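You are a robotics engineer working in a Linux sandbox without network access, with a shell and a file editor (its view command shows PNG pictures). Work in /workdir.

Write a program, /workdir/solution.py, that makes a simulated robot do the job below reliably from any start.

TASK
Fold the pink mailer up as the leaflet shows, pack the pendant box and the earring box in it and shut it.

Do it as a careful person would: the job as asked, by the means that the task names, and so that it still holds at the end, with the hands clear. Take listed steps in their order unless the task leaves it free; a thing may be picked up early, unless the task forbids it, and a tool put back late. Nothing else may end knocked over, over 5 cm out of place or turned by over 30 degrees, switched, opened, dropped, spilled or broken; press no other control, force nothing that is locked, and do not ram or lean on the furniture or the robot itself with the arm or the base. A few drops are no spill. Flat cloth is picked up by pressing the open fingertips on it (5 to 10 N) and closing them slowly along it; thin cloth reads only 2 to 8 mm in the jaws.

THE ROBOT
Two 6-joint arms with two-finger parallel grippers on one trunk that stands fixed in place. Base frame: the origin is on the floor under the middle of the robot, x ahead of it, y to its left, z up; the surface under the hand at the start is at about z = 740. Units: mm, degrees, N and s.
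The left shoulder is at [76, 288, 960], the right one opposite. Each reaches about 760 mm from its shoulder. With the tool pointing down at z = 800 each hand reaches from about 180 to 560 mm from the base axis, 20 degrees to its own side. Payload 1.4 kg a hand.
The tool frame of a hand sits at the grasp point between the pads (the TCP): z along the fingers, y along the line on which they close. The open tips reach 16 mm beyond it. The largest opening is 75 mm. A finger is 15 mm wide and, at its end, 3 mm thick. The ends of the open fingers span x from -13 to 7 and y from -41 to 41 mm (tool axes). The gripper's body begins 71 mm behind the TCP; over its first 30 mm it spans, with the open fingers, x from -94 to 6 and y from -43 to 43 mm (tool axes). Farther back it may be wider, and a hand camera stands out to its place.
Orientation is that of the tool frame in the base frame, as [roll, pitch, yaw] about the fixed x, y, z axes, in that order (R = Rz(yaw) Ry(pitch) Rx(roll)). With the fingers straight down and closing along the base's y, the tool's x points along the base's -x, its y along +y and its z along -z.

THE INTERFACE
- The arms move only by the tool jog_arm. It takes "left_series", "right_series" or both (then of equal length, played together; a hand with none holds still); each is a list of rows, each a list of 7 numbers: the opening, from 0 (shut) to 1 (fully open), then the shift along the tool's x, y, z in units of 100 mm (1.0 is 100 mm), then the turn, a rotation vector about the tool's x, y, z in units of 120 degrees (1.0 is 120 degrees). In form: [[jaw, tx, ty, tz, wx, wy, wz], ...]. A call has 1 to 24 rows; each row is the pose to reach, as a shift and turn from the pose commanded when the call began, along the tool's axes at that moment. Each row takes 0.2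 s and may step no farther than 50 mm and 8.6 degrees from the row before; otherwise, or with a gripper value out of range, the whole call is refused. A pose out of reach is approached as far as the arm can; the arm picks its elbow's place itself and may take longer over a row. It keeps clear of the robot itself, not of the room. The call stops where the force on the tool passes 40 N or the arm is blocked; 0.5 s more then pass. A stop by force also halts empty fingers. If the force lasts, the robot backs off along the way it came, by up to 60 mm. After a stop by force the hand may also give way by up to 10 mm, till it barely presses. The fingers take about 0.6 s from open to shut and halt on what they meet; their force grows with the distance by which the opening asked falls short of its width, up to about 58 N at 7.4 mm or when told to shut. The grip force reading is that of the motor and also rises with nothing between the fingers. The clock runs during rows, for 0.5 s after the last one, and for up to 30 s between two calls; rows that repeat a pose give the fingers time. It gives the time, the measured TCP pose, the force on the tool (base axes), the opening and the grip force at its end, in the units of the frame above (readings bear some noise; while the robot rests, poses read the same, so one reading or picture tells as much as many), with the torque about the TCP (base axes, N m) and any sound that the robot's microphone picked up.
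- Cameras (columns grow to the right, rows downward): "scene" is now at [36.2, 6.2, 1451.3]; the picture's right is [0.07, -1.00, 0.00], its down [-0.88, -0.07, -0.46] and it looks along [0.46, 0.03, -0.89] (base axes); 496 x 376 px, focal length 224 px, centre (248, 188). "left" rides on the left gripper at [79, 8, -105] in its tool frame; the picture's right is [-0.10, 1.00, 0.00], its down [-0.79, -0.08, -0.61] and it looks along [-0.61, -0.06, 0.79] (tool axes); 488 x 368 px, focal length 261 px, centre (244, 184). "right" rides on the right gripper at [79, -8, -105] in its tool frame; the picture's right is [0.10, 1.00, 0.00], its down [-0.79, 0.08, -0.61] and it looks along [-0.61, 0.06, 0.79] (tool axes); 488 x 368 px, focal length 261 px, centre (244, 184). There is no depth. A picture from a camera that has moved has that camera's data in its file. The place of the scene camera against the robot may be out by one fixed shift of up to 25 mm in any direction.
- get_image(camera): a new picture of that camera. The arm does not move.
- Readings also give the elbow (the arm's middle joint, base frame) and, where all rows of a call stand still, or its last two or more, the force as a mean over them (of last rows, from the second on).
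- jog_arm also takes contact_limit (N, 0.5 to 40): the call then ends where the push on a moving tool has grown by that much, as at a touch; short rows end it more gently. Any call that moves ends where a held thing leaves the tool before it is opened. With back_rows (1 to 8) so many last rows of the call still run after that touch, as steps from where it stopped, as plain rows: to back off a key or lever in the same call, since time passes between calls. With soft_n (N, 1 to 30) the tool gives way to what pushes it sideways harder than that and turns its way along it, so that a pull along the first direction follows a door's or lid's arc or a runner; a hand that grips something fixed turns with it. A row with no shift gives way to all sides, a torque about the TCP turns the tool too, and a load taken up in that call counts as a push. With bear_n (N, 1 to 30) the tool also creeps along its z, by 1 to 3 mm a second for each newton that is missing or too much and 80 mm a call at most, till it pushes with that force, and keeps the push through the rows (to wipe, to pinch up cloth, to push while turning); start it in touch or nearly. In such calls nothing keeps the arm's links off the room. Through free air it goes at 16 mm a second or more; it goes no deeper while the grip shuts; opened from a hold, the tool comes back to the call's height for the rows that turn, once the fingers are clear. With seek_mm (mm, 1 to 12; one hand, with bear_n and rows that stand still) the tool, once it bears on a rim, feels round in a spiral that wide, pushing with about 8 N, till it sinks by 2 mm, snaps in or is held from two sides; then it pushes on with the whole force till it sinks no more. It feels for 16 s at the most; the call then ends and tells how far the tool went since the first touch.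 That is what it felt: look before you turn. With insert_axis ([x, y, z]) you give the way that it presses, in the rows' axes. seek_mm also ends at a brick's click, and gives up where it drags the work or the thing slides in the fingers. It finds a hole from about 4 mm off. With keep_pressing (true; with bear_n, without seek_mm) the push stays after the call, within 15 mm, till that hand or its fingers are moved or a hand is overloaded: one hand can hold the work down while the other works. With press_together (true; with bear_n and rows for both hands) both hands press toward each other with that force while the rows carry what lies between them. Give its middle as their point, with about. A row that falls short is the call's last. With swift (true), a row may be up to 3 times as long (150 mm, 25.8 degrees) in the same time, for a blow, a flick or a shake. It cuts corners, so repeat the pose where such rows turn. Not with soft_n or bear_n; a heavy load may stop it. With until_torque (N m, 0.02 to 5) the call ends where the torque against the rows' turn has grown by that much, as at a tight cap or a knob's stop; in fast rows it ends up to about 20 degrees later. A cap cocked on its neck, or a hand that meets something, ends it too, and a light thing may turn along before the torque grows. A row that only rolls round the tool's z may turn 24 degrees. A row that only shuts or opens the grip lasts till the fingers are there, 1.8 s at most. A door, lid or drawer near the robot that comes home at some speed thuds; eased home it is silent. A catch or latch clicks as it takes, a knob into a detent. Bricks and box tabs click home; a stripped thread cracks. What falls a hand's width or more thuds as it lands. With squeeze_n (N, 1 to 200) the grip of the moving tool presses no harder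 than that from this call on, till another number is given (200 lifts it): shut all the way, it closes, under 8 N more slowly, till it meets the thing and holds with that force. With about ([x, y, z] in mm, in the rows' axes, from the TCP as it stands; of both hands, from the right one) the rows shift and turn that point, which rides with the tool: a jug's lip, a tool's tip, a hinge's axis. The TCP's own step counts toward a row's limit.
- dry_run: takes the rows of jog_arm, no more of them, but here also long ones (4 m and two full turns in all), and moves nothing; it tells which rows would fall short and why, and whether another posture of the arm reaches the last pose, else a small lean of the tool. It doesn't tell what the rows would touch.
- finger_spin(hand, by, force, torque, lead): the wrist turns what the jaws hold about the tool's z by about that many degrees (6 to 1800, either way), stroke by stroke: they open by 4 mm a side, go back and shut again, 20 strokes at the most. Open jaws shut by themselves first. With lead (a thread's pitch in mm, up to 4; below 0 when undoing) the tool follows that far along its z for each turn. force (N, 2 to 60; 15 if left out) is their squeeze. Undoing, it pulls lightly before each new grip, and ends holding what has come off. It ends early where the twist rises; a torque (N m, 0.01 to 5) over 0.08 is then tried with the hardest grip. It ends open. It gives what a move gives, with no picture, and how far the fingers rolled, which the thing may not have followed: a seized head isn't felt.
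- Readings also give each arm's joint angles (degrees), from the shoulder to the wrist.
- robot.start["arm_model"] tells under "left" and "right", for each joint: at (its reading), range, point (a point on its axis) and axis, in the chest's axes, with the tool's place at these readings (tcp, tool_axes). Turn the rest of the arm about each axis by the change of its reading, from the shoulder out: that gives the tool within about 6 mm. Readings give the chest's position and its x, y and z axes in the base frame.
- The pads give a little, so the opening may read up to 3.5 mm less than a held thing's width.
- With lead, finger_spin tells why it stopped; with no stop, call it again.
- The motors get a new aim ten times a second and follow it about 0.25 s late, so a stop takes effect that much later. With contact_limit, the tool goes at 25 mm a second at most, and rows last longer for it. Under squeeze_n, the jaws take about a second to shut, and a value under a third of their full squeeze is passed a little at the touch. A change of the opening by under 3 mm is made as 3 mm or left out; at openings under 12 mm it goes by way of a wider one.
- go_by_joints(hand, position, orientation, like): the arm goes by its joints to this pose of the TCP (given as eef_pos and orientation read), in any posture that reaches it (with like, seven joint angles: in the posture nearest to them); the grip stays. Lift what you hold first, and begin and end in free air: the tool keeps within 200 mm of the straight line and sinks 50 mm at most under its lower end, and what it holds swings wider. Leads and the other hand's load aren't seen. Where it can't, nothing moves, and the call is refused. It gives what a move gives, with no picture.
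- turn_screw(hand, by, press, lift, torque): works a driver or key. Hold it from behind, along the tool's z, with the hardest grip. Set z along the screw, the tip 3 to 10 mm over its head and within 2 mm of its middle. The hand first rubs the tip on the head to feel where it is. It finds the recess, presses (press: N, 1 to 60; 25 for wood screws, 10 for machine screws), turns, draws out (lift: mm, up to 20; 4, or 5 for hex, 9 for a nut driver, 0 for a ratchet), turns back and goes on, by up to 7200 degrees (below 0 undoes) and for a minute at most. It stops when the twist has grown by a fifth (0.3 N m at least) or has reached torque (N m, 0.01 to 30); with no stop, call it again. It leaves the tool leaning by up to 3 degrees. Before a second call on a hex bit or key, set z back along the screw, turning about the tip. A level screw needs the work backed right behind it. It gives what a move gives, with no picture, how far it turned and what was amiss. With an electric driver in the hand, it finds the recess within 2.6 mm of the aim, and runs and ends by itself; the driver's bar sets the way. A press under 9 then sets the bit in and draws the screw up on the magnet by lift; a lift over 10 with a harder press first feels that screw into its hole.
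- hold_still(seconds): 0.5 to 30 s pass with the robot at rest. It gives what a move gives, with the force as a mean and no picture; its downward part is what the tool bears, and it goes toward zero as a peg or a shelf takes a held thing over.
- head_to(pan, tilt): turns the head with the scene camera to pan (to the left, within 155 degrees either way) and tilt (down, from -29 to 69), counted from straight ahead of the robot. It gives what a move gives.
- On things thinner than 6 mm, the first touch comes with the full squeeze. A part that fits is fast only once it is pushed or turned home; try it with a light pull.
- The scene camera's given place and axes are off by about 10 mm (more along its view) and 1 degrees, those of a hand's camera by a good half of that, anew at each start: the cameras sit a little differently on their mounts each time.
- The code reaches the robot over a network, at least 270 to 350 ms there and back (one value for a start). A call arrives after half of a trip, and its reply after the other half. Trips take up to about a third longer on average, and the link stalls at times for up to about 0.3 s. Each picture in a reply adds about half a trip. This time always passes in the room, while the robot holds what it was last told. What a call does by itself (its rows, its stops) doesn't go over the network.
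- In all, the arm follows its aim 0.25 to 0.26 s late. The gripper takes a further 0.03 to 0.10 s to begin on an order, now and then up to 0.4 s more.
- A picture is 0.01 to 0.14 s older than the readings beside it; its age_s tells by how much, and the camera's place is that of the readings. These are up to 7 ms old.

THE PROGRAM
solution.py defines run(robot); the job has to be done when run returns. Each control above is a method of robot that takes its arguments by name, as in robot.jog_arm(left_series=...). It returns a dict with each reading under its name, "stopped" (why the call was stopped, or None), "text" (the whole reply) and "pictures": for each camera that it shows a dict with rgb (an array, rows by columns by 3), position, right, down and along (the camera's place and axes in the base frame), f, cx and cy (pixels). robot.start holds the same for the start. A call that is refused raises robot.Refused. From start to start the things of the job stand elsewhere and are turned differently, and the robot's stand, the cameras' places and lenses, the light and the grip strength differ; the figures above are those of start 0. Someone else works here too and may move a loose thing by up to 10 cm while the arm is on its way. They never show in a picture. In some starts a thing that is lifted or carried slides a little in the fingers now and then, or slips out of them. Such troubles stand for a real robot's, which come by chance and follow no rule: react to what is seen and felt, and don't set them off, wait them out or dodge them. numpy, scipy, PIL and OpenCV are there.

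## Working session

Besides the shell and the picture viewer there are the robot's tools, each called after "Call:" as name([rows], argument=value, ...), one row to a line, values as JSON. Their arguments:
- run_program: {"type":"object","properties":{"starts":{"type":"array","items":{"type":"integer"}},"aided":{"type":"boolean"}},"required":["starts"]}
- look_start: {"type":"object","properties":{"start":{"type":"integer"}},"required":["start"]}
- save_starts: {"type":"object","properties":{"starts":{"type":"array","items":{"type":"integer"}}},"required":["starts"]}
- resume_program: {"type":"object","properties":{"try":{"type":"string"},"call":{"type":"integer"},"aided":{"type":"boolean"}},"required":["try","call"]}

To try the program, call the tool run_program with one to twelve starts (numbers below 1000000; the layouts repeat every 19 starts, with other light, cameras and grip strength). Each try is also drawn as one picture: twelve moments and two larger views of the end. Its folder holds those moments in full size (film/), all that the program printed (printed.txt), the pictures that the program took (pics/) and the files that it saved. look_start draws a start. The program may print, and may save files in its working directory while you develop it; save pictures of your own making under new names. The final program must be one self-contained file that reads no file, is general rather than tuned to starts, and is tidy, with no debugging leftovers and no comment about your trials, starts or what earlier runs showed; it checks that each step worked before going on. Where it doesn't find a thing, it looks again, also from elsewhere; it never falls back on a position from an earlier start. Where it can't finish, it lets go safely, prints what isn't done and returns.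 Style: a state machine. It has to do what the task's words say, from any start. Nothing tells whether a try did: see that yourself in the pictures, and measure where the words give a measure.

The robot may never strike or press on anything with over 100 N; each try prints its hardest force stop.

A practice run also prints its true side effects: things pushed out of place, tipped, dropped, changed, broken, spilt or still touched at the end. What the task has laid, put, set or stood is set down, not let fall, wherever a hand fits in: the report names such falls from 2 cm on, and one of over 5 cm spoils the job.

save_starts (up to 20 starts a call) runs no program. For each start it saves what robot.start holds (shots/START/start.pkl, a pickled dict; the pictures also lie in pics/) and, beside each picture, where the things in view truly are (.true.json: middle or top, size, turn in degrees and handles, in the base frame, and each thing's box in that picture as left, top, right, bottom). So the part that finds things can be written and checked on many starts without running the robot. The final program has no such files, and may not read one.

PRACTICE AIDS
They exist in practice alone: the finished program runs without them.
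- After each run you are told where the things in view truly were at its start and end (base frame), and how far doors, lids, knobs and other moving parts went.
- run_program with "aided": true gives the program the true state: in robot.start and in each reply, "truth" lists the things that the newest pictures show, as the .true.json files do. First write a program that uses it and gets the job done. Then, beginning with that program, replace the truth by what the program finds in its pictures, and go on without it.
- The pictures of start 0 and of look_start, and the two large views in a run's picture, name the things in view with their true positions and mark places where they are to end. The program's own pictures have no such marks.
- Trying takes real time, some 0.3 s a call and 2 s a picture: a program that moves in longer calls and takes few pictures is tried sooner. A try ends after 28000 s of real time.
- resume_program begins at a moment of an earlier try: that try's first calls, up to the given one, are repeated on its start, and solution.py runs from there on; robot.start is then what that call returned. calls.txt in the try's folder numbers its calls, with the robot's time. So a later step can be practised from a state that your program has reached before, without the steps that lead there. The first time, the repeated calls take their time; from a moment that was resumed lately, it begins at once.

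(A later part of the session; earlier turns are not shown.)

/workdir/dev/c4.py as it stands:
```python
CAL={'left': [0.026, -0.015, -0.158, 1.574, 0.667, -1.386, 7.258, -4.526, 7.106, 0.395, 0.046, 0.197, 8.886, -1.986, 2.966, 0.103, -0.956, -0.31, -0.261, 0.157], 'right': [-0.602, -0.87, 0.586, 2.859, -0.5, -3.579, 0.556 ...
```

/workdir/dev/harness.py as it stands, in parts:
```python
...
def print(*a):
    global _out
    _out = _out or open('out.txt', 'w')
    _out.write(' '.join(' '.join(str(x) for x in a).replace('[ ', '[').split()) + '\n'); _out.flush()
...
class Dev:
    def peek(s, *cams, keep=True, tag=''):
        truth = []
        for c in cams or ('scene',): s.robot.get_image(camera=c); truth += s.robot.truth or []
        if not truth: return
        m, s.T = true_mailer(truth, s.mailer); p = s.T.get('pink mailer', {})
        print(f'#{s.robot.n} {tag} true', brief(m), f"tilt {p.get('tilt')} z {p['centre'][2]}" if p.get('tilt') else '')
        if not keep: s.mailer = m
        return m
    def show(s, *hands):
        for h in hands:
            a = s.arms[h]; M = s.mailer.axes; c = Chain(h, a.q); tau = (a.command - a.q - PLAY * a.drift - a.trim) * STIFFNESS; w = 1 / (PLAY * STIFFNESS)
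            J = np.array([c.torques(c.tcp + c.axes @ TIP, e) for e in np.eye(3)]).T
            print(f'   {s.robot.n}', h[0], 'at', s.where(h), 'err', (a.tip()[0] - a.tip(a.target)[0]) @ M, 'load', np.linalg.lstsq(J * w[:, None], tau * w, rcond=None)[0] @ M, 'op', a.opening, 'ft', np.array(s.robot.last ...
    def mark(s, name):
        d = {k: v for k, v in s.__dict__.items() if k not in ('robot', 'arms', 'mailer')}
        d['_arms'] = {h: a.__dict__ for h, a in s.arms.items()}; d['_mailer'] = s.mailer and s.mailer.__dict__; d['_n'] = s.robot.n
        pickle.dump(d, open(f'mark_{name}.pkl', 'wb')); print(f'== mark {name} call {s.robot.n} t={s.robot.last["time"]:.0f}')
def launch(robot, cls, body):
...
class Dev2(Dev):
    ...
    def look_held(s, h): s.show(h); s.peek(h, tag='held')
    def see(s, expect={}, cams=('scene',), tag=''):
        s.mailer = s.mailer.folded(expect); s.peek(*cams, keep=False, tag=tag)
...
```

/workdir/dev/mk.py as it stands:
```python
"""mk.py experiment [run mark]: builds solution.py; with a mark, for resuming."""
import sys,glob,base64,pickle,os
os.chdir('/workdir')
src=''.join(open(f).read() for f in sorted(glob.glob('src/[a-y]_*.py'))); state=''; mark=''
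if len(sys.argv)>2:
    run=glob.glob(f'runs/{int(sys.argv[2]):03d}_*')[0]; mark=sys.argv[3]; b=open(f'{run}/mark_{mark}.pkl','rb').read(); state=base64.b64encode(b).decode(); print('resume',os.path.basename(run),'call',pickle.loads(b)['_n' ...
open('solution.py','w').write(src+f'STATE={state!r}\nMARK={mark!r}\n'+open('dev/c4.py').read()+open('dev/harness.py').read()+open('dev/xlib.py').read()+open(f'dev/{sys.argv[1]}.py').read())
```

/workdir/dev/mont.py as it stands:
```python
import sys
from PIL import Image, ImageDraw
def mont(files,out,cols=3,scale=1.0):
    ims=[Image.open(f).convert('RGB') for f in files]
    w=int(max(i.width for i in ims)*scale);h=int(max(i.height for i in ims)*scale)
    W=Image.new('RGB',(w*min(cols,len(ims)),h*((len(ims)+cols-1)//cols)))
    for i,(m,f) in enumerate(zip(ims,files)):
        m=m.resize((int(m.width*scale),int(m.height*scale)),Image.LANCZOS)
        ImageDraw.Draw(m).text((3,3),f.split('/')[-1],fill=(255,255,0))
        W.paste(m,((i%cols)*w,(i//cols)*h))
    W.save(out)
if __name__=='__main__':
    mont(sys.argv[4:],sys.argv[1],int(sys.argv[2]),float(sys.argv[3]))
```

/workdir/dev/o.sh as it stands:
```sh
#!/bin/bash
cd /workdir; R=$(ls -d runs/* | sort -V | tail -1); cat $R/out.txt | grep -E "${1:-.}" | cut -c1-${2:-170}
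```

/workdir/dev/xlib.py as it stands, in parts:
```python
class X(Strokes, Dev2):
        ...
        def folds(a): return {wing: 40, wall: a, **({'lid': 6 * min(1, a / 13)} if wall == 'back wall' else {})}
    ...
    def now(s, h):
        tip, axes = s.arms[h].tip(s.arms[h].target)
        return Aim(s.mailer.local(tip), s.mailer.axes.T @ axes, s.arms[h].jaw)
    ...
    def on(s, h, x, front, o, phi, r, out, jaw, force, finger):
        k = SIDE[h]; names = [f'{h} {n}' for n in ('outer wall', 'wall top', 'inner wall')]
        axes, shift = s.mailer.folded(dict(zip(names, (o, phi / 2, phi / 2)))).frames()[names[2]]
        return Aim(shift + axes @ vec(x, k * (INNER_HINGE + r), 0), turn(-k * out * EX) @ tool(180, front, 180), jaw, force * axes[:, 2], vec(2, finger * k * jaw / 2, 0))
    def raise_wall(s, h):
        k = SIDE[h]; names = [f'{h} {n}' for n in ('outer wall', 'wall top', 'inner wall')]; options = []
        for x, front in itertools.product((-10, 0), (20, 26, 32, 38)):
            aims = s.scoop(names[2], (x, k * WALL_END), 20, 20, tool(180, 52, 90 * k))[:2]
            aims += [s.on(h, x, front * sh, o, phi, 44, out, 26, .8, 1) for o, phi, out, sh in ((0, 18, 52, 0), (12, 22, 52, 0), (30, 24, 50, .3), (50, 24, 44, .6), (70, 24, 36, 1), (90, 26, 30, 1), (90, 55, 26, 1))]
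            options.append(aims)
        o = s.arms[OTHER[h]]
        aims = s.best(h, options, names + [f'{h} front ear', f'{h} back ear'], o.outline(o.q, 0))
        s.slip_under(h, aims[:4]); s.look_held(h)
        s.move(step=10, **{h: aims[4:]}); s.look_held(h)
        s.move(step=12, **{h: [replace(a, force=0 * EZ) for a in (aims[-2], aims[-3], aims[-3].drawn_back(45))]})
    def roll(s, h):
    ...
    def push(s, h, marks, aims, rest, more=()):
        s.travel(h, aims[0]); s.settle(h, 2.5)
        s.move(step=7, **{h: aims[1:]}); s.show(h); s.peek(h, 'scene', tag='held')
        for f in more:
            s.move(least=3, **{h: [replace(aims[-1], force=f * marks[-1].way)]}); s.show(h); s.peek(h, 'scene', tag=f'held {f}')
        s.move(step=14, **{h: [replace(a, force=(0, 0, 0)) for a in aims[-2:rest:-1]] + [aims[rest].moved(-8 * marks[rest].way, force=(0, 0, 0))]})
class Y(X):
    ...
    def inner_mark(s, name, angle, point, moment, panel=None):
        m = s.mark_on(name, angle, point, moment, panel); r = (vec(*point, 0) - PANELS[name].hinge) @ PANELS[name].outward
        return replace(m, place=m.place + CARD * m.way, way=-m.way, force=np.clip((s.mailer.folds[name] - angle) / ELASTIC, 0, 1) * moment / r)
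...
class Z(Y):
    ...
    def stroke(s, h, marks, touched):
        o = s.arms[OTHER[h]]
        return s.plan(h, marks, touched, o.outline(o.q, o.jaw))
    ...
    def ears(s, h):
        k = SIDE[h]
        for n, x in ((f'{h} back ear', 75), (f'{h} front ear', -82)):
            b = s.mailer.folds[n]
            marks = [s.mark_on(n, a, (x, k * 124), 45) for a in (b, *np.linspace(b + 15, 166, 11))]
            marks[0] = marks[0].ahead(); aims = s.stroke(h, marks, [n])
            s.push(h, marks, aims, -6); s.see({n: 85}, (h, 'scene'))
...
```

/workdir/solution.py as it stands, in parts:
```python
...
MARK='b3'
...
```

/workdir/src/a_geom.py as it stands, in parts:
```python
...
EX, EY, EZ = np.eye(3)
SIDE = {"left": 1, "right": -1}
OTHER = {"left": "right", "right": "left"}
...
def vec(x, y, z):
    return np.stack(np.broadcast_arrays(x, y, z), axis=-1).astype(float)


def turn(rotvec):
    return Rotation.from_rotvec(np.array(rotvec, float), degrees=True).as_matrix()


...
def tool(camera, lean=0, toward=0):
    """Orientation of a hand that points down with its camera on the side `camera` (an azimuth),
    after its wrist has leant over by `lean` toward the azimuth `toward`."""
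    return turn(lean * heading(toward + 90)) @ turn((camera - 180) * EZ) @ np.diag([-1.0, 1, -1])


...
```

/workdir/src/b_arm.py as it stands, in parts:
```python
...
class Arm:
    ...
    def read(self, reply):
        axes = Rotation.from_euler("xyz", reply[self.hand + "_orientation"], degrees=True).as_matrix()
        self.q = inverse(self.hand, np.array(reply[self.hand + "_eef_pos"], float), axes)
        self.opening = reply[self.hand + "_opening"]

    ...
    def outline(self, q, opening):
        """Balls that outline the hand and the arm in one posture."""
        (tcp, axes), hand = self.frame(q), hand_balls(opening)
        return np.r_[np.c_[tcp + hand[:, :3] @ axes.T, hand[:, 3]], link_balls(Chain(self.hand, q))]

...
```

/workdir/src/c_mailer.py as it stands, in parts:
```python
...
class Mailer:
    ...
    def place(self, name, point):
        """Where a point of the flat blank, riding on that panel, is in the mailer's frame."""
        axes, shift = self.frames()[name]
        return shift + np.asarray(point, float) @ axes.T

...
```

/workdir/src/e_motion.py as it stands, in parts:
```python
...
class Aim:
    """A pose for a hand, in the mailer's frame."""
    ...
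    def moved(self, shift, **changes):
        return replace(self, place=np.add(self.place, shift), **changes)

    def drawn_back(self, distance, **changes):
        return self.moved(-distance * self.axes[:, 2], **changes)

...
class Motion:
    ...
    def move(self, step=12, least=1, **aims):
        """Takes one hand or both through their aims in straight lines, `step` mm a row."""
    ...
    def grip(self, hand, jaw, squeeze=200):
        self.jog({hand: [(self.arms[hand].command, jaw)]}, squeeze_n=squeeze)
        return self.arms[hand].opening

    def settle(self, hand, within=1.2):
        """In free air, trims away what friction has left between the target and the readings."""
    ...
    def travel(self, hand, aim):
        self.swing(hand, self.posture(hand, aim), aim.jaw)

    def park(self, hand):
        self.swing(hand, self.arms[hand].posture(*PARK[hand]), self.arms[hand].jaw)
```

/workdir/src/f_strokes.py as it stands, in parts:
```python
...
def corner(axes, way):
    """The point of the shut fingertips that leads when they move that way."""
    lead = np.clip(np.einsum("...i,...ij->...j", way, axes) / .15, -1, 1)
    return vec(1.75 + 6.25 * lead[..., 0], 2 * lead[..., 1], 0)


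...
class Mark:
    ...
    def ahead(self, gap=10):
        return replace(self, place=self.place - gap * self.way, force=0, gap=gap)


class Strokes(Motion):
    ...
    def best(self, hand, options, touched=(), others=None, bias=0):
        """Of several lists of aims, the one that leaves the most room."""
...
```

Call:
resume_program(try="053_start4", call=153, aided=true)

```text
start 4: the program ran to its end; ended at 487 s after 55 calls; force stops 0; side effects: mailer is still touched; mailer front is still touched; mailer right side is still touched; mailer right inner is still touched; picture: runs/054_start4/film.png
truly, at the start (base frame, mm): pink mailer middle [424.0, -25.0, 741.0], turned -105.0 degrees; pendant box middle [517.0, -282.0, 757.0], turned -56.0 degrees; pink mailer inside top [428.0, -26.0, 743.0], turned -105.0 degrees; earring box middle [430.0, -341.0, 757.0], turned -56.0 degrees; pink mailer left inner wall middle [472.0, 158.0, 741.0], turned to 0.0 degrees (shut 90.0, open 0.0); pink mailer left front ear middle [370.0, 101.0, 741.0], turned to -0.0 degrees (shut 90.0, open 0.0); pink mailer left wall top middle [463.0, 125.0, 741.0], turned to 0.0 degrees (shut 90.0, open 0.0); pink mailer left outer wall middle [454.0, 91.0, 741.0], turned to -0.0 degrees (shut 90.0, open 0.0); order board middle [476.0, -310.0, 744.0], turned -56.0 degrees; pink mailer right inner wall middle [376.0, -208.0, 741.0], turned to 0.0 degrees (shut 90.0, open 0.0); pink mailer right wall top middle [384.0, -175.0, 741.0], turned to 0.0 degrees (shut 90.0, open 0.0); pink mailer front wall middle [341.0, -3.0, 741.0], turned to 0.0 degrees (shut 90.0, open 0.0)
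truly, at the end (base frame, mm): pink mailer middle [398.0, 242.0, 741.0], turned -88.0 degrees; pendant box middle [517.0, -282.0, 757.0], turned -56.0 degrees; pink mailer inside top [402.0, 243.0, 743.0], turned -88.0 degrees; earring box middle [430.0, -341.0, 757.0], turned -56.0 degrees; pink mailer right wall top middle [401.0, 157.0, 804.0], turned to 98.0 degrees (shut 90.0, open 0.0); pink mailer right inner wall middle [401.0, 171.0, 774.0], turned to 62.8 degrees (shut 90.0, open 0.0); pink mailer right front ear middle [370.0, 156.0, 772.0], turned to 89.5 degrees (shut 90.0, open 0.0); pink mailer right outer wall middle [401.0, 154.0, 773.0], turned to 89.3 degrees (shut 90.0, open 0.0); pink mailer front wall middle [344.0, 240.0, 773.0], turned to 88.9 degrees (shut 90.0, open 0.0); pink mailer left front ear middle [339.0, 349.0, 772.0], turned to -0.9 degrees (shut 90.0, open 0.0); pink mailer left outer wall middle [394.0, 362.0, 742.0], turned to 0.2 degrees (shut 90.0, open 0.0); pink mailer right lid wing middle [460.0, 144.0, 857.0], turned to 0.3 degrees (shut 90.0, open 0.0); pink mailer back wall middle [453.0, 244.0, 773.0], turned to 87.9 degrees (shut 90.0, open 0.0); pink mailer lid middle [457.0, 245.0, 857.0], turned to -0.5 degrees (shut 90.0, open 0.0); pink mailer left back ear middle [462.0, 350.0, 771.0], turned to -31.1 degrees (shut 90.0, open 0.0); pink mailer left inner wall middle [391.0, 431.0, 742.0], turned to -0.0 degrees (shut 90.0, open 0.0)
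truly, parts that move: pink mailer left inner wall turns from 90 (shut) to 0 (open) degrees: 0 at the start, 0 to 0 on the way, -0 at the end; pink mailer left front ear turns from 90 (shut) to 0 (open) degrees: -0 at the start, -1 to 0.1 on the way, -0.9 at the end; pink mailer left wall top turns from 90 (shut) to 0 (open) degrees: 0 at the start, 0 to 0.1 on the way, 0 at the end; pink mailer left outer wall turns from 90 (shut) to 0 (open) degrees: -0 at the start, -0 to 0.2 on the way, 0.2 at the end; pink mailer right inner wall turns from 90 (shut) to 0 (open) degrees: 0 at the start, 0 to 62.8 on the way, 62.8 at the end; pink mailer right wall top turns from 90 (shut) to 0 (open) degrees: 0 at the start, -0.1 to 98.3 on the way, 98 at the end; pink mailer front wall turns from 90 (shut) to 0 (open) degrees: 0 at the start, 0 to 88.9 on the way, 88.9 at the end; pink mailer left lid wing turns from 90 (shut) to 0 (open) degrees: 20.3 at the start, 14.8 to 20.3 on the way, 14.9 at the end
```

```bash
cd /workdir && dev/o.sh "^[^p]" 200
```

```text
158 l at [-82.2 40.6 7.1] err [-2. 2.3 0. ] load [-0.1 -0.6 -4. ] op 67.0 ft [0. 0. 8.]
160 l at [-56.9 39.3 8.9] err [-4.6 1. 0. ] load [0.8 -0.6 -4.8] op 2.4 ft [-2. 2. 6.]
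161 l at [-55.8 39.4 9.3] err [-5.3 3.1 -1.8] load [ 0.4 -0.8 -17.1] op 2.4 ft [-1. 3. 18.]
#163 true 397.8 243.1 2.1 fw=89 bw=90 lbe=-31 lw=17 rfe=19 rbe=-31 riw=8
== mark clasp call 163 t=374
167 r at [36.7 -47.7 22.2] err [3.5 -1.2 2.1] load [1.2 1.2 -0.3] op 0.0 ft [-2. -1. 1.]
#169 held true 397.9 242.9 2.2 fw=89 bw=80 lbe=-31 lw=17 rfe=19 rbe=152 riw=8
#172 true 397.9 242.9 2.2 fw=89 bw=80 lbe=-31 lw=17 rfe=19 rbe=84 riw=8
175 r at [-37.4 -51. 26.8] err [-2. -0.2 -0. ] load [-1.1 0.2 -0.6] op 0.0 ft [-0. -2. 1.]
#177 held true 398.0 242.9 2.2 fw=89 bw=80 lbe=-31 lw=17 rfe=166 rbe=84 riw=8
#180 true 397.9 242.9 2.3 fw=89 bw=80 lbe=-31 lw=17 rfe=90 rbe=84 riw=8
== mark ears call 180 t=422
184 r at [65.1 -60.1 50.3] err [4. 1.3 0.1] load [-3. -1.8 0.1] op 0.0 ft [1. 1. -1.]
#185 held true 397.9 242.4 2.1 fw=89 bw=93 lbe=-31 lw=17 rfe=90 rbe=84 riw=8
#188 true 397.9 242.4 2.1 fw=89 bw=92 lbe=-31 lw=15 rfe=90 rbe=83 riw=8
== mark nudge call 188 t=443
table at [-0. 0. -0.1]
194 r at [ -7.6 -219.4 13.6] err [0.7 -0.5 -0.1] load [-0.2 -0. 0.3] op 23.1 ft [0. 0. -1.]
195 r at [ -6.6 -185. 51. ] err [1.6 0.8 0.7] load [-0.1 0.3 0.9] op 26.2 ft [1. -1. -2.]
#196 held true 398.0 242.2 2.1 fw=89 bw=92 lbe=-31 lw=15 rfe=90 rbe=83 row=12 rwt=7 riw=17
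197 r at [-5.5 -45.1 103.6] err [2.6 -6.5 -0.7] load [-0.1 1.6 -1.5] op 26.2 ft [-4. -9. 2.]
#198 held true 397.9 242.3 2.1 fw=89 bw=88 lbe=-31 lw=15 rfe=90 rbe=90 row=90 rwt=28 riw=26
#201 true 398.0 242.2 2.1 fw=89 bw=88 lbe=-31 lw=15 rfe=90 rbe=85 row=46 rwt=11 riw=11
== mark raise call 201 t=468
203 r at [-7.3 -81.8 73. ] err [0.3 -4.5 -0.2] load [-0.6 -0.3 -1.5] op 74.1 ft [1. -1. 2.]
#204 held true 398.0 242.1 2.0 fw=89 bw=88 lbe=-31 lw=15 rfe=90 rbe=85 row=90 rwt=67 riw=26
205 r at [-4.4 -76.2 42.5] err [3.9 8.5 9.6] load [-0. -0.5 -1.4] op 71.1 ft [-2. -1. 2.]
#206 held true 398.0 242.1 2.0 fw=89 bw=88 lbe=-31 lw=15 rfe=90 rbe=85 row=90 rwt=98 riw=25
207 r at [-4.1 -79.3 39.8] err [4.3 5.3 6.8] load [0.2 0.4 -2.2] op 19.0 ft [1. 2. 2.]
#208 held true 398.1 242.2 2.0 fw=89 bw=88 lbe=-31 lw=15 rfe=90 rbe=85 row=89 rwt=98 riw=63
== mark roll call 208 t=487
```

```bash
cd /workdir && ls runs/054_start4/pics | tail -8; python3 dev/mont.py v/m.png 2 1.5 $(ls runs/054_start4/pics/*.png | tail -4)
```

```text
240_scene.json
240_scene.png
243_right.json
243_right.png
245_right.json
245_right.png
247_right.json
247_right.png
```

View /workdir/v/m.png

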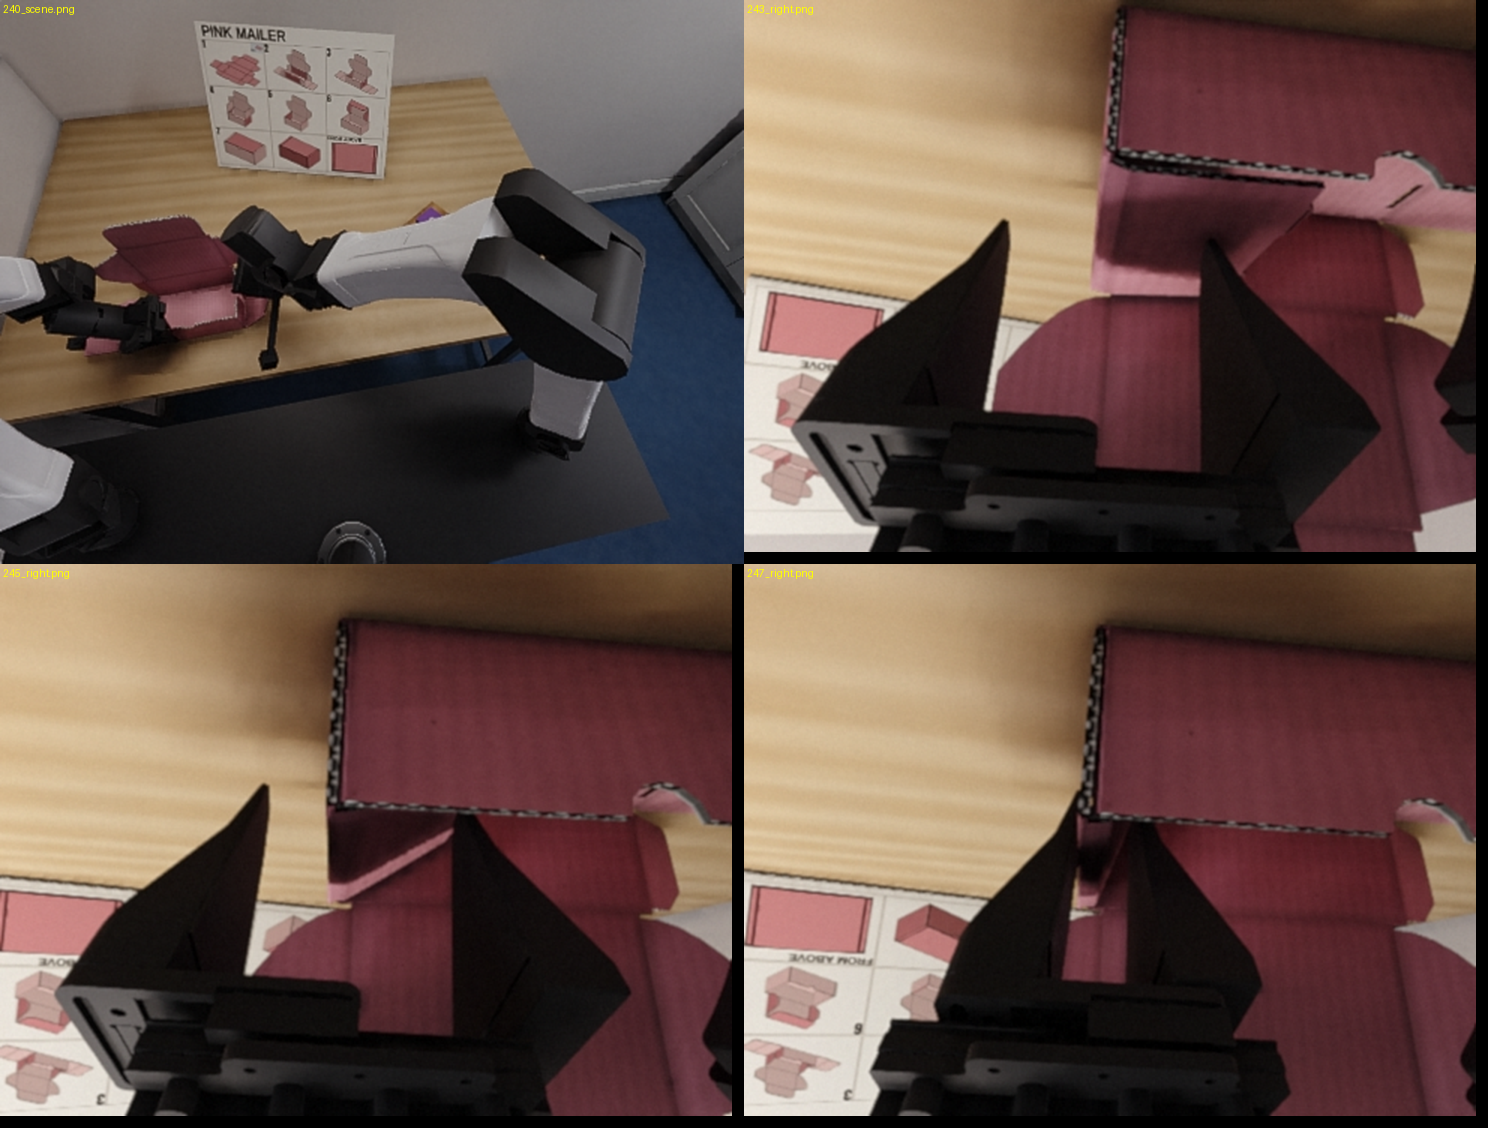

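```bash
cd /workdir && cat > dev/x8.py <<'E'
def body(s):
    h = Rr
    for f in (26, 40, 200):
        s.grip(h, 0, f); s.look_held(h)
    s.grip(h, 40); s.look_held(h)
def run(robot): launch(robot, Z, body)
E
python3 dev/mk.py x8 54 roll && python3 dev/fake.py | tail -1
```

```text
resume 054_start4 call 208
fake end 4 calls 4 s
```

Call:
resume_program(try="054_start4", call=208, aided=true)

```text
start 4: the program ran to its end; ended at 495 s after 8 calls; force stops 0; side effects: mailer is still touched; mailer front is still touched; mailer right inner is still touched; picture: runs/055_start4/film.png
truly, at the start (base frame, mm): pink mailer middle [424.0, -25.0, 741.0], turned -105.0 degrees; pendant box middle [517.0, -282.0, 757.0], turned -56.0 degrees; pink mailer inside top [428.0, -26.0, 743.0], turned -105.0 degrees; earring box middle [430.0, -341.0, 757.0], turned -56.0 degrees; pink mailer left inner wall middle [472.0, 158.0, 741.0], turned to 0.0 degrees (shut 90.0, open 0.0); pink mailer left front ear middle [370.0, 101.0, 741.0], turned to -0.0 degrees (shut 90.0, open 0.0); pink mailer left wall top middle [463.0, 125.0, 741.0], turned to 0.0 degrees (shut 90.0, open 0.0); pink mailer left outer wall middle [454.0, 91.0, 741.0], turned to -0.0 degrees (shut 90.0, open 0.0); order board middle [476.0, -310.0, 744.0], turned -56.0 degrees; pink mailer right inner wall middle [376.0, -208.0, 741.0], turned to 0.0 degrees (shut 90.0, open 0.0); pink mailer right wall top middle [384.0, -175.0, 741.0], turned to 0.0 degrees (shut 90.0, open 0.0); pink mailer front wall middle [341.0, -3.0, 741.0], turned to 0.0 degrees (shut 90.0, open 0.0)
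truly, at the end (base frame, mm): pink mailer middle [398.0, 242.0, 741.0], turned -88.0 degrees; pendant box middle [517.0, -282.0, 757.0], turned -56.0 degrees; pink mailer inside top [402.0, 243.0, 743.0], turned -88.0 degrees; earring box middle [430.0, -341.0, 757.0], turned -56.0 degrees; pink mailer right wall top middle [401.0, 155.0, 805.0], turned to 85.9 degrees (shut 90.0, open 0.0); pink mailer right inner wall middle [401.0, 178.0, 781.0], turned to 57.5 degrees (shut 90.0, open 0.0); pink mailer right front ear middle [371.0, 156.0, 772.0], turned to 89.3 degrees (shut 90.0, open 0.0); pink mailer right outer wall middle [401.0, 153.0, 773.0], turned to 87.9 degrees (shut 90.0, open 0.0); pink mailer right back ear middle [433.0, 158.0, 772.0], turned to 89.3 degrees (shut 90.0, open 0.0); pink mailer front wall middle [344.0, 240.0, 773.0], turned to 88.9 degrees (shut 90.0, open 0.0); pink mailer left front ear middle [339.0, 349.0, 772.0], turned to -0.9 degrees (shut 90.0, open 0.0); pink mailer left outer wall middle [394.0, 362.0, 742.0], turned to 0.2 degrees (shut 90.0, open 0.0); pink mailer right lid wing middle [461.0, 145.0, 857.0], turned to 0.3 degrees (shut 90.0, open 0.0); pink mailer back wall middle [453.0, 244.0, 773.0], turned to 87.8 degrees (shut 90.0, open 0.0); pink mailer left wall top middle [393.0, 397.0, 742.0], turned to 0.0 degrees (shut 90.0, open 0.0); pink mailer lid middle [457.0, 245.0, 857.0], turned to -0.5 degrees (shut 90.0, open 0.0)
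truly, parts that move: pink mailer left inner wall turns from 90 (shut) to 0 (open) degrees: 0 at the start, 0 to 0 on the way, -0 at the end; pink mailer left front ear turns from 90 (shut) to 0 (open) degrees: -0 at the start, -1 to -0 on the way, -0.9 at the end; pink mailer left wall top turns from 90 (shut) to 0 (open) degrees: 0 at the start, 0 to 0.1 on the way, 0 at the end; pink mailer left outer wall turns from 90 (shut) to 0 (open) degrees: -0 at the start, -0 to 0.2 on the way, 0.2 at the end; pink mailer right inner wall turns from 90 (shut) to 0 (open) degrees: 0 at the start, 0 to 72.6 on the way, 57.5 at the end; pink mailer right wall top turns from 90 (shut) to 0 (open) degrees: 0 at the start, 0 to 98.3 on the way, 85.9 at the end; pink mailer front wall turns from 90 (shut) to 0 (open) degrees: 0 at the start, 0 to 88.9 on the way, 88.9 at the end; pink mailer left lid wing turns from 90 (shut) to 0 (open) degrees: 17.2 at the start, 14.8 to 17.2 on the way, 14.8 at the end
```

```bash
cd /workdir && dev/o.sh "^[^p]" 200
```

```text
209 r at [-4. -79.5 39.8] err [4.3 5.1 6.8] load [0.2 0.4 -2.1] op 18.4 ft [-1. -2. 1.]
#210 held true 398.3 242.1 2.1 fw=89 bw=88 lbe=-31 lw=15 rfe=90 rbe=90 row=90 rwt=96 riw=65
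211 r at [-4.3 -79.2 39.8] err [4.1 5.4 6.9] load [0.2 0.3 -2.1] op 18.0 ft [0. -1. 2.]
#212 held true 398.2 242.3 2.1 fw=89 bw=88 lbe=-31 lw=15 rfe=90 rbe=90 row=90 rwt=94 riw=68
213 r at [-4.3 -79.3 39.8] err [4.1 5.3 6.9] load [0.2 0.3 -1.8] op 17.0 ft [-1. -4. 2.]
#214 held true 398.2 242.1 2.1 fw=89 bw=88 lbe=-31 lw=15 rfe=90 rbe=90 row=90 rwt=90 riw=73
215 r at [-3.8 -77. 39.8] err [4.6 7.6 6.8] load [-0. -0.1 -1.7] op 40.1 ft [1. 2. 2.]
#216 held true 398.2 242.1 2.1 fw=89 bw=88 lbe=-31 lw=15 rfe=89 rbe=89 row=88 rwt=86 riw=58
```

```bash
cd /workdir && cat > dev/x8.py <<'E'
def body(s):
    h = Rr; a = s.now(h)
    s.grip(h, 56, 200)
    a = replace(a, place=vec(-8, -84.5, 32), jaw=56)
    s.move(step=5, **{h: [replace(a, place=vec(-8, -84.5, 12), force=-3 * EZ)]}); s.look_held(h)
    for f in (16, 30, 200):
        s.grip(h, 0, f); s.look_held(h)
    s.grip(h, 40); s.look_held(h)
def run(robot): launch(robot, Z, body)
E
python3 dev/mk.py x8 54 roll && python3 dev/fake.py | tail -1
```

```text
resume 054_start4 call 208
fake end 6 calls 7 s
```

Call:
resume_program(try="054_start4", call=208, aided=true)

```text
start 4: the program ran to its end; ended at 500 s after 11 calls; force stops 0; side effects: mailer is still touched; mailer front is still touched; picture: runs/056_start4/film.png
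truly, at the start (base frame, mm): pink mailer middle [424.0, -25.0, 741.0], turned -105.0 degrees; pendant box middle [517.0, -282.0, 757.0], turned -56.0 degrees; pink mailer inside top [428.0, -26.0, 743.0], turned -105.0 degrees; earring box middle [430.0, -341.0, 757.0], turned -56.0 degrees; pink mailer left inner wall middle [472.0, 158.0, 741.0], turned to 0.0 degrees (shut 90.0, open 0.0); pink mailer left front ear middle [370.0, 101.0, 741.0], turned to -0.0 degrees (shut 90.0, open 0.0); pink mailer left wall top middle [463.0, 125.0, 741.0], turned to 0.0 degrees (shut 90.0, open 0.0); pink mailer left outer wall middle [454.0, 91.0, 741.0], turned to -0.0 degrees (shut 90.0, open 0.0); order board middle [476.0, -310.0, 744.0], turned -56.0 degrees; pink mailer right inner wall middle [376.0, -208.0, 741.0], turned to 0.0 degrees (shut 90.0, open 0.0); pink mailer right wall top middle [384.0, -175.0, 741.0], turned to 0.0 degrees (shut 90.0, open 0.0); pink mailer front wall middle [341.0, -3.0, 741.0], turned to 0.0 degrees (shut 90.0, open 0.0)
truly, at the end (base frame, mm): pink mailer middle [398.0, 242.0, 741.0], turned -88.0 degrees; pendant box middle [517.0, -282.0, 757.0], turned -56.0 degrees; pink mailer inside top [402.0, 242.0, 743.0], turned -88.0 degrees; earring box middle [430.0, -341.0, 757.0], turned -56.0 degrees; pink mailer right front ear middle [370.0, 156.0, 772.0], turned to 89.5 degrees (shut 90.0, open 0.0); pink mailer right outer wall middle [401.0, 154.0, 773.0], turned to 89.6 degrees (shut 90.0, open 0.0); pink mailer right inner wall middle [401.0, 161.0, 775.0], turned to 100.5 degrees (shut 90.0, open 0.0); pink mailer right wall top middle [401.0, 157.0, 805.0], turned to 78.8 degrees (shut 90.0, open 0.0); pink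 mailer front wall middle [343.0, 240.0, 773.0], turned to 88.8 degrees (shut 90.0, open 0.0); pink mailer left front ear middle [339.0, 349.0, 772.0], turned to -0.9 degrees (shut 90.0, open 0.0); pink mailer left outer wall middle [394.0, 362.0, 742.0], turned to 0.1 degrees (shut 90.0, open 0.0); pink mailer back wall middle [454.0, 244.0, 773.0], turned to 87.2 degrees (shut 90.0, open 0.0); pink mailer right lid wing middle [461.0, 144.0, 857.0], turned to 0.3 degrees (shut 90.0, open 0.0); pink mailer left back ear middle [462.0, 350.0, 771.0], turned to -31.1 degrees (shut 90.0, open 0.0); pink mailer left inner wall middle [392.0, 431.0, 742.0], turned to -0.0 degrees (shut 90.0, open 0.0); pink mailer left lid wing middle [449.0, 343.0, 857.0], turned to 14.9 degrees (shut 90.0, open 0.0)
truly, parts that move: pink mailer left inner wall turns from 90 (shut) to 0 (open) degrees: 0 at the start, 0 to 0 on the way, -0 at the end; pink mailer left front ear turns from 90 (shut) to 0 (open) degrees: -0 at the start, -0.9 to -0 on the way, -0.9 at the end; pink mailer left wall top turns from 90 (shut) to 0 (open) degrees: 0 at the start, 0 to 0 on the way, 0 at the end; pink mailer left outer wall turns from 90 (shut) to 0 (open) degrees: -0 at the start, -0 to 0.2 on the way, 0.1 at the end; pink mailer right inner wall turns from 90 (shut) to 0 (open) degrees: 0 at the start, 0 to 109.3 on the way, 100.5 at the end; pink mailer right wall top turns from 90 (shut) to 0 (open) degrees: 0 at the start, 0 to 98 on the way, 78.8 at the end; pink mailer front wall turns from 90 (shut) to 0 (open) degrees: 0 at the start, 0 to 88.9 on the way, 88.8 at the end; pink mailer right front ear turns from 90 (shut) to 0 (open) degrees: 89.5 at the start, 89.3 to 89.5 on the way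, 89.5 at the end
```

```bash
cd /workdir && dev/o.sh "^[^p]" 200
```

```text
210 r at [-7.6 -81.8 8.1] err [-0.6 1.7 -5.5] load [-0.9 -1.1 -1.3] op 55.8 ft [-3. -8. 3.]
#211 held true 398.1 242.3 2.0 fw=89 bw=88 lbe=-31 lw=15 rfe=89 rbe=85 row=89 rwt=98 riw=58
212 r at [-7.9 -75. 8.1] err [-0.9 8.5 -5.5] load [-1.1 -2.1 -0.9] op 27.5 ft [-2. -6. 3.]
#213 held true 398.0 242.0 2.0 fw=89 bw=88 lbe=-31 lw=15 rfe=89 rbe=85 row=89 rwt=93 riw=70
214 r at [-7.2 -83. 9.4] err [-0.1 0.6 -4.1] load [-0.8 -0.8 -2. ] op 10.5 ft [-0. -0. 3.]
#215 held true 398.1 242.0 2.0 fw=89 bw=87 lbe=-31 lw=15 rfe=90 rbe=85 row=90 rwt=71 riw=109
216 r at [-8.5 -82.7 9.2] err [-1.5 0.8 -4.4] load [-0.5 -0.6 -2.5] op 8.5 ft [0. 0. 2.]
#217 held true 398.1 242.0 2.0 fw=89 bw=87 lbe=-31 lw=15 rfe=90 rbe=85 row=90 rwt=71 riw=109
218 r at [-9.6 -94.2 9.8] err [-2.5 -10.6 -3.7] load [0.2 1.2 -3.7] op 39.4 ft [-0. -1. 4.]
#219 held true 398.0 242.1 2.0 fw=89 bw=87 lbe=-31 lw=15 rfe=90 rbe=85 row=90 rwt=79 riw=101
```

```bash
cd /workdir && cat >> dev/xlib.py <<'E'
class W(Z):
    def latch(s, h):
        k = SIDE[h]; a = s.now(h); x = a.place[0]
        s.grip(h, 56, 200)
        a = replace(a, place=vec(x, k * 84.5, 12), jaw=56, force=-3 * EZ)
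        s.move(step=5, **{h: [a]}); s.grip(h, 0, 40); s.look_held(h)
        s.grip(h, 30, 200); a = replace(a, force=0 * EZ, jaw=30)
        s.move(**{h: [a.drawn_back(75)]})
        top = Aim(vec(0, k * 84.5, 67), a.axes, 3, point=corner(a.axes, -EZ) * EX)
        s.move(least=3, **{h: [top.moved(10 * EZ)]}); s.settle(h, 2)
        s.move(least=3, **{h: [replace(top, force=-f * EZ) for f in (3, 12)]}); s.look_held(h); print(s.robot.last['text'][-300:], s.robot.last.keys())
        s.move(least=3, **{h: [top, top.moved(15 * EZ)]}); s.look_held(h)
    def take_wall(s, h, press=12):
        k = SIDE[h]; o = s.arms[OTHER[h]]; names = [f'{h} {n}' for n in ('outer wall', 'wall top', 'inner wall', 'front ear', 'back ear')]
        options = [[Aim(vec(x, k * 84.5, 40), turn(-k * out * EX) @ tool(cam, front, 180), 30, -press * EZ)] for x in (-20, -10, 0) for front in (10, 20, 30, 40) for out in (0,) for cam in (180, 0)]
        a = replace(s.best(h, options, names, o.outline(o.q, 0))[0], force=0 * EZ)
        s.travel(h, a.drawn_back(45)); s.settle(h, 2); s.move(**{h: [a]}); s.settle(h, 1.5); s.grip(h, 0, 200); a = replace(a, jaw=0)
        s.move(least=3, **{h: [replace(a, force=-press * EZ)]}); s.look_held(h)
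    def unhand(s, h, jaw=26):
        a = s.now(h); s.move(least=3, **{h: [a]}); s.grip(h, jaw, 200); s.move(**{h: [a.moved(70 * EZ, jaw=jaw)]})
    def wing_back(s, h):
        k = SIDE[h]; wing = f'{h} lid wing'; w0 = s.mailer.folds[wing]
        marks = [s.inner_mark(wing, a, (182, k * 120), 70) for a in (w0, w0 - 15, -15, -35, -50)]; marks[0] = marks[0].ahead()
        aims = s.stroke(h, marks, [wing]); s.push(h, marks, aims, 1); s.see({wing: -5}, (h, 'scene'))
E
cat > dev/x8.py <<'E'
def body(s):
    go = [MARK in ('', FIRST)]
    def stage(name):
        if not go[0]: go[0] = name == MARK; return False
        if name == STOP: go[0] = False; globals()['MARK'] = 'never'
        return go[0]
    if stage('latch'):
        s.latch(Rr); s.see(cams=(Rr,)); s.mark('latch')
    if stage('take'):
        s.take_wall(Rr); s.unhand(L); s.park(L); s.see(cams=('scene', L)); s.mark('take')
    if stage('wb'):
        s.wing_back(L); s.mark('wb')
    if stage('lears'):
        s.ears(L); s.mark('lears')
FIRST, STOP = 'roll', ''
def run(robot): launch(robot, W, body)
E
python3 dev/mk.py x8 54 roll && python3 dev/fake.py | tail -8;  cut -c1-220 /tmp/out.txt | grep -v "^[0-9]" | head -20
```

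```text
resume 054_start4 call 208
fake end 29 calls 79 s
dict_keys(['stopped', 'text', 'time', 'left_eef_pos', 'left_orientation', 'left_ft_force', 'left_ft_torque', 'left_opening', 'left_finger_force', 'left_joint angles', 'left_elbow', 'right_eef_pos', 'right_orientation', '
== mark latch call 220 t=13
plan r cost 3.4 c180 l30 t180 | jm 30@0 table 83@0 body 62@0 card 23@0 arm 57@0 [-10. -84.5 40. ]
== mark take call 231 t=29
plan l cost 0.0 c300 l36 t140 | jm 16@4 table 133@4 body 96@0 card 31@4 arm 94@4 back [0 0 0 0 0]
== mark wb call 238 t=39
plan l cost 24.9 c195 l36 t100 c225 l36 t100 c255 l36 t100 c270 l36 t120 c285 l36 t120 | jm 29@11 table 27@11 body 87@8 card 2@11 arm 66@11 back [11 7 4 1 0 0 0 0 0 0 0 0]
plan l cost 3.7 c270 l36 t100 c255 l36 t80 c255 l36 t60 | jm 29@11 table 34@11 body 54@0 card 16@11 arm 66@11 back [1 0 0 0 0 0 0 0 0 0 0 0]
== mark lears call 256 t=79
```

Call:
resume_program(try="054_start4", call=208, aided=true)

```text
start 4: the program ran to its end; ended at 600 s after 52 calls; force stops 0; side effects: mailer right side is still touched; mailer right inner is still touched; picture: runs/057_start4/film.png
truly, at the start (base frame, mm): pink mailer middle [424.0, -25.0, 741.0], turned -105.0 degrees; pendant box middle [517.0, -282.0, 757.0], turned -56.0 degrees; pink mailer inside top [428.0, -26.0, 743.0], turned -105.0 degrees; earring box middle [430.0, -341.0, 757.0], turned -56.0 degrees; pink mailer left inner wall middle [472.0, 158.0, 741.0], turned to 0.0 degrees (shut 90.0, open 0.0); pink mailer left front ear middle [370.0, 101.0, 741.0], turned to -0.0 degrees (shut 90.0, open 0.0); pink mailer left wall top middle [463.0, 125.0, 741.0], turned to 0.0 degrees (shut 90.0, open 0.0); pink mailer left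 outer wall middle [454.0, 91.0, 741.0], turned to -0.0 degrees (shut 90.0, open 0.0); order board middle [476.0, -310.0, 744.0], turned -56.0 degrees; pink mailer right inner wall middle [376.0, -208.0, 741.0], turned to 0.0 degrees (shut 90.0, open 0.0); pink mailer right wall top middle [384.0, -175.0, 741.0], turned to 0.0 degrees (shut 90.0, open 0.0); pink mailer front wall middle [341.0, -3.0, 741.0], turned to 0.0 degrees (shut 90.0, open 0.0)
truly, at the end (base frame, mm): pink mailer middle [397.0, 241.0, 742.0], turned -88.0 degrees; pendant box middle [517.0, -282.0, 757.0], turned -56.0 degrees; pink mailer inside top [401.0, 241.0, 743.0], turned -88.0 degrees; earring box middle [430.0, -341.0, 757.0], turned -56.0 degrees; pink mailer right front ear middle [369.0, 155.0, 772.0], turned to 89.5 degrees (shut 90.0, open 0.0); pink mailer right wall top middle [400.0, 156.0, 805.0], turned to 87.3 degrees (shut 90.0, open 0.0); pink mailer left front ear middle [363.0, 323.0, 772.0], turned to 94.2 degrees (shut 90.0, open 0.0); pink mailer right inner wall middle [400.0, 159.0, 774.0], turned to 93.2 degrees (shut 90.0, open 0.0); pink mailer right outer wall middle [400.0, 153.0, 773.0], turned to 90.0 degrees (shut 90.0, open 0.0); pink mailer left outer wall middle [393.0, 361.0, 742.0], turned to 0.1 degrees (shut 90.0, open 0.0); pink mailer left back ear middle [425.0, 326.0, 772.0], turned to 90.9 degrees (shut 90.0, open 0.0); pink mailer left wall top middle [392.0, 396.0, 742.0], turned to 0.0 degrees (shut 90.0, open 0.0); pink mailer left inner wall middle [390.0, 430.0, 742.0], turned to -0.0 degrees (shut 90.0, open 0.0); pink mailer front wall middle [342.0, 239.0, 773.0], turned to 88.9 degrees (shut 90.0, open 0.0); pink mailer right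 lid wing middle [459.0, 143.0, 857.0], turned to 0.2 degrees (shut 90.0, open 0.0); pink mailer left lid wing middle [453.0, 343.0, 857.0], turned to -2.8 degrees (shut 90.0, open 0.0)
truly, parts that move: pink mailer left inner wall turns from 90 (shut) to 0 (open) degrees: 0 at the start, 0 to 0 on the way, -0 at the end; pink mailer left front ear turns from 90 (shut) to 0 (open) degrees: -0 at the start, -0.9 to 170.6 on the way, 94.2 at the end; pink mailer left wall top turns from 90 (shut) to 0 (open) degrees: 0 at the start, 0 to 0 on the way, 0 at the end; pink mailer left outer wall turns from 90 (shut) to 0 (open) degrees: -0 at the start, -0 to 0.2 on the way, 0.1 at the end; pink mailer right inner wall turns from 90 (shut) to 0 (open) degrees: 0 at the start, 0 to 108.7 on the way, 93.2 at the end; pink mailer right wall top turns from 90 (shut) to 0 (open) degrees: 0 at the start, 0 to 98 on the way, 87.3 at the end; pink mailer front wall turns from 90 (shut) to 0 (open) degrees: 0 at the start, 0 to 89 on the way, 88.9 at the end; pink mailer right front ear turns from 90 (shut) to 0 (open) degrees: 89.5 at the start, 89.3 to 89.6 on the way, 89.5 at the end
```

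```bash
cd /workdir && dev/o.sh "^[^p]" 240
```

```text
211 r at [-9.5 -82.8 8.8] err [-2.1 0.8 -4.7] load [-0.1 -0.2 -3. ] op 8.5 ft [-1. -3. 4.]
#212 held true 397.9 242.0 2.0 fw=89 bw=87 lbe=-31 lw=15 rfe=90 rbe=85 row=90 rwt=72 riw=109
220 r at [ 5.6 -83.5 73.4] err [-4.9 -2.6 -4.2] load [ 0.6 -0. -12.4] op 2.0 ft [3. 5. 14.]
#221 held true 397.1 241.3 1.4 fw=89 bw=88 lbe=-31 lw=15 rfe=90 rbe=85 row=90 rwt=86 riw=93
_joint angles: [58.7, 64.9, 0.0, 40.9, 54.2, 113.6, 56.1] right_elbow: [195.0, -78.8, 1072.0] right joints allow a turn about the tool's z of: [60.0, -30.0] chest position: [-0.5, -0.1, 960.0] chest axes: [[1.0, 0.0, 0.0004], [0.0, 1.0, 0.0
222 r at [ 7.3 -85.9 84.2] err [0.4 -1.3 -1.8] load [-0.5 -0.2 0.6] op 2.0 ft [5. 10. -0.]
#223 held true 397.1 241.3 1.4 fw=89 bw=88 lbe=-31 lw=15 rfe=90 rbe=85 row=90 rwt=86 riw=93
#224 true 397.1 241.3 1.4 fw=89 bw=88 lbe=-31 lw=15 rfe=90 rbe=85 row=90 rwt=86 riw=93
== mark latch call 224 t=508
228 r at [-8.9 -80.9 42.6] err [-2.6 -0.3 -3.8] load [ 0.2 -0.1 -12.8] op 8.8 ft [2. 4. 13.]
#229 held true 397.3 241.3 1.5 fw=89 bw=88 lbe=-31 lw=15 rfe=90 rbe=85 row=90 rwt=87 riw=93
#235 true 397.2 241.3 1.6 fw=89 bw=88 lbe=-31 lw=15 rfe=90 rbe=85 row=90 rwt=87 riw=93
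== mark take call 235 t=527
237 l at [82.9 108. 123.5] err [-2.9 -3.6 0.4] load [1.7 -1. -0.4] op 0.0 ft [-2. 3. 0.]
#239 held true 397.4 241.0 1.6 fw=89 bw=85 L=-10 lbe=-31 lw=-23 rfe=90 rbe=85 row=90 rwt=87 riw=93
#242 true 397.7 241.1 1.5 fw=89 bw=88 lbe=-31 lw=-3 rfe=90 rbe=85 row=90 rwt=87 riw=93
== mark wb call 242 t=541
247 l at [40.8 53.1 17.2] err [0.9 0.4 -0.6] load [0.7 -0.1 0.4] op 0.0 ft [-1. 1. 0.]
#249 held true 397.1 240.9 1.9 fw=89 bw=88 lbe=167 lw=-3 rfe=90 rbe=85 row=90 rwt=87 riw=93
#252 true 397.1 240.9 1.9 fw=89 bw=88 lbe=91 lw=-3 rfe=90 rbe=85 row=90 rwt=87 riw=93
255 l at [-41.5 53.5 24.9] err [-1.9 0.5 0.2] load [-0.8 -0.7 -0.5] op 0.0 ft [-0. 0. 1.]
#257 held true 396.9 240.9 1.9 fw=89 bw=88 lfe=171 lbe=91 lw=-3 rfe=90 rbe=85 row=90 rwt=87 riw=93
#260 true 396.9 240.9 2.0 fw=89 bw=88 lfe=94 lbe=91 lw=-3 rfe=90 rbe=85 row=90 rwt=87 riw=93
== mark lears call 260 t=599
```

```bash
cd /workdir && cat >> dev/xlib.py <<'E'
    def raise_wall(s, h, press=12):
        k = SIDE[h]; g = OTHER[h]; names = [f'{h} {n}' for n in ('outer wall', 'wall top', 'inner wall')]; options = []
        for x, front in itertools.product((-10, 0), (20, 26, 32, 38)):
            under = replace(s.on(h, x, 0, 0, 0, 46, 52, 44, 0, 1), force=0 * EZ).moved(8 * EZ)
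            aims = [under.moved(28 * k * EY), under]
            aims += [s.on(h, x, front * sh, o, phi, 44, out, 26, .8, 1) for o, phi, out, sh in ((12, 22, 52, 0), (30, 24, 50, .3), (50, 24, 44, .6), (70, 24, 36, 1), (90, 26, 30, 1), (90, 55, 26, 1))]
            options.append(aims)
        o = s.arms[g]
        aims = s.best(h, options, names + [f'{h} front ear', f'{h} back ear'], o.outline(o.q, 0))
        s.travel(h, aims[0].moved(20 * EZ)); s.move(**{h: aims[:1]}); s.settle(h, 2)
        held = s.now(g); s.move(least=3, **{g: [held, held.moved(22 * EZ)]}); s.settle(g, 2); s.show(g); s.peek(h, tag='lifted')
        s.move(step=8, **{h: aims[1:2]}); s.look_held(h)
        s.move(least=3, **{g: [held, replace(held, force=-press * EZ)]}); s.show(g); s.see({}, (h, g))
        s.move(step=10, **{h: aims[2:]}); s.look_held(h)
        s.move(step=12, **{h: [replace(a, force=0 * EZ) for a in (aims[-2], aims[-3], aims[-3].drawn_back(45))]})
E
python3 - <<'E'
s=open('dev/x8.py').read()
s=s.replace("FIRST, STOP","""    if stage('lraise'):
        s.raise_wall(L); s.see({'left outer wall': 46, 'left wall top': 11, 'left inner wall': 11}, (L, 'scene')); s.mark('lraise')
    if stage('lroll'):
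        assert s.mailer.folds['left outer wall'] > 25
        s.roll(L); s.mark('lroll')
    if stage('llatch'):
        s.latch(L); s.park(L); s.unhand(Rr); s.park(Rr); s.see(cams=('scene', L, Rr)); s.mark('llatch')
FIRST, STOP""")
open('dev/x8.py','w').write(s)
s=open('dev/xlib.py').read()
s=s.replace("; print(s.robot.last['text'][-300:], s.robot.last.keys())","; print([l for l in s.robot.last['text'].split('\\n') if 'ound' in l or 'lick' in l])")
open('dev/xlib.py','w').write(s)
E
python3 dev/mk.py x8 57 lears && python3 dev/fake.py | tail -8;  cut -c1-220 /tmp/out.txt | grep -v "^[0-9]" | head -20; grep "^dict_keys\|keys" runs/057_start4/out.txt | cut -c300-900
```

```text
resume 057_start4 call 260
FAILED   File "solution.py", line 1161, in raise_wall
    aims = s.best(h, options, names + [f'{h} front ear', f'{h} back ear'], o.outline(o.q, 0))
  File "solution.py", line 666, in best
    raise Trouble(f"the {hand} hand has no room for its stroke")
sol.Trouble: the left hand has no room for its stroke

fake end 0 calls 0 s
plan l cost inf c180 l52 t90 c185 l45 t107 c185 l36 t126 c185 l32 t130 | jm -5@0 table -16@0 body 62@0 card 13@7 arm 57@7 [-10. 232. 8.]
opt [-5 2 0 10 27 47 52 48] [-41 75 49 93 51 -50] c180 l52 t90
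opt [-5 2 0 13 32 45 45 41] [-41 75 49 93 51 -50] c180 l52 t90
opt [-5 2 0 15 37 44 38 34] [-41 75 49 93 51 -50] c180 l52 t90
opt [-5 2 0 18 39 37 31 27] [-41 75 49 93 51 -50] c180 l52 t90
opt [-7 0 -1 9 26 47 54 51] [-40 78 43 95 51 -50] c180 l52 t90
opt [-7 0 -1 12 32 45 47 43] [-40 78 43 95 51 -50] c180 l52 t90
opt [-7 0 -1 14 37 44 40 36] [-40 78 43 95 51 -50] c180 l52 t90
opt [-7 0 -1 17 38 39 33 29] [-40 78 43 95 51 -50] c180 l52 t90
Traceback (most recent call last): File "solution.py", line 902, in launch try: body(job) ~~~~^^^^^ File "solution.py", line 1183, in body s.raise_wall(L); s.see({'left outer wall': 46, 'left wall top': 11, 'left inner w
] dict_keys(['stopped', 'text', 'time', 'left_eef_pos', 'left_orientation', 'left_ft_force', 'left_ft_torque', 'left_opening', 'left_finger_force', 'left_joint angles', 'left_elbow', 'right_eef_pos', 'right_orientation', 'right_ft_force', 'right_ft_torque', 'right_opening', 'right_finger_force', 'right_joint angles', 'right_elbow', "right joints allow a turn about the tool's z of", 'chest position', 'chest axes', 'head pan, tilt', 'truth', 'pictures'])
```

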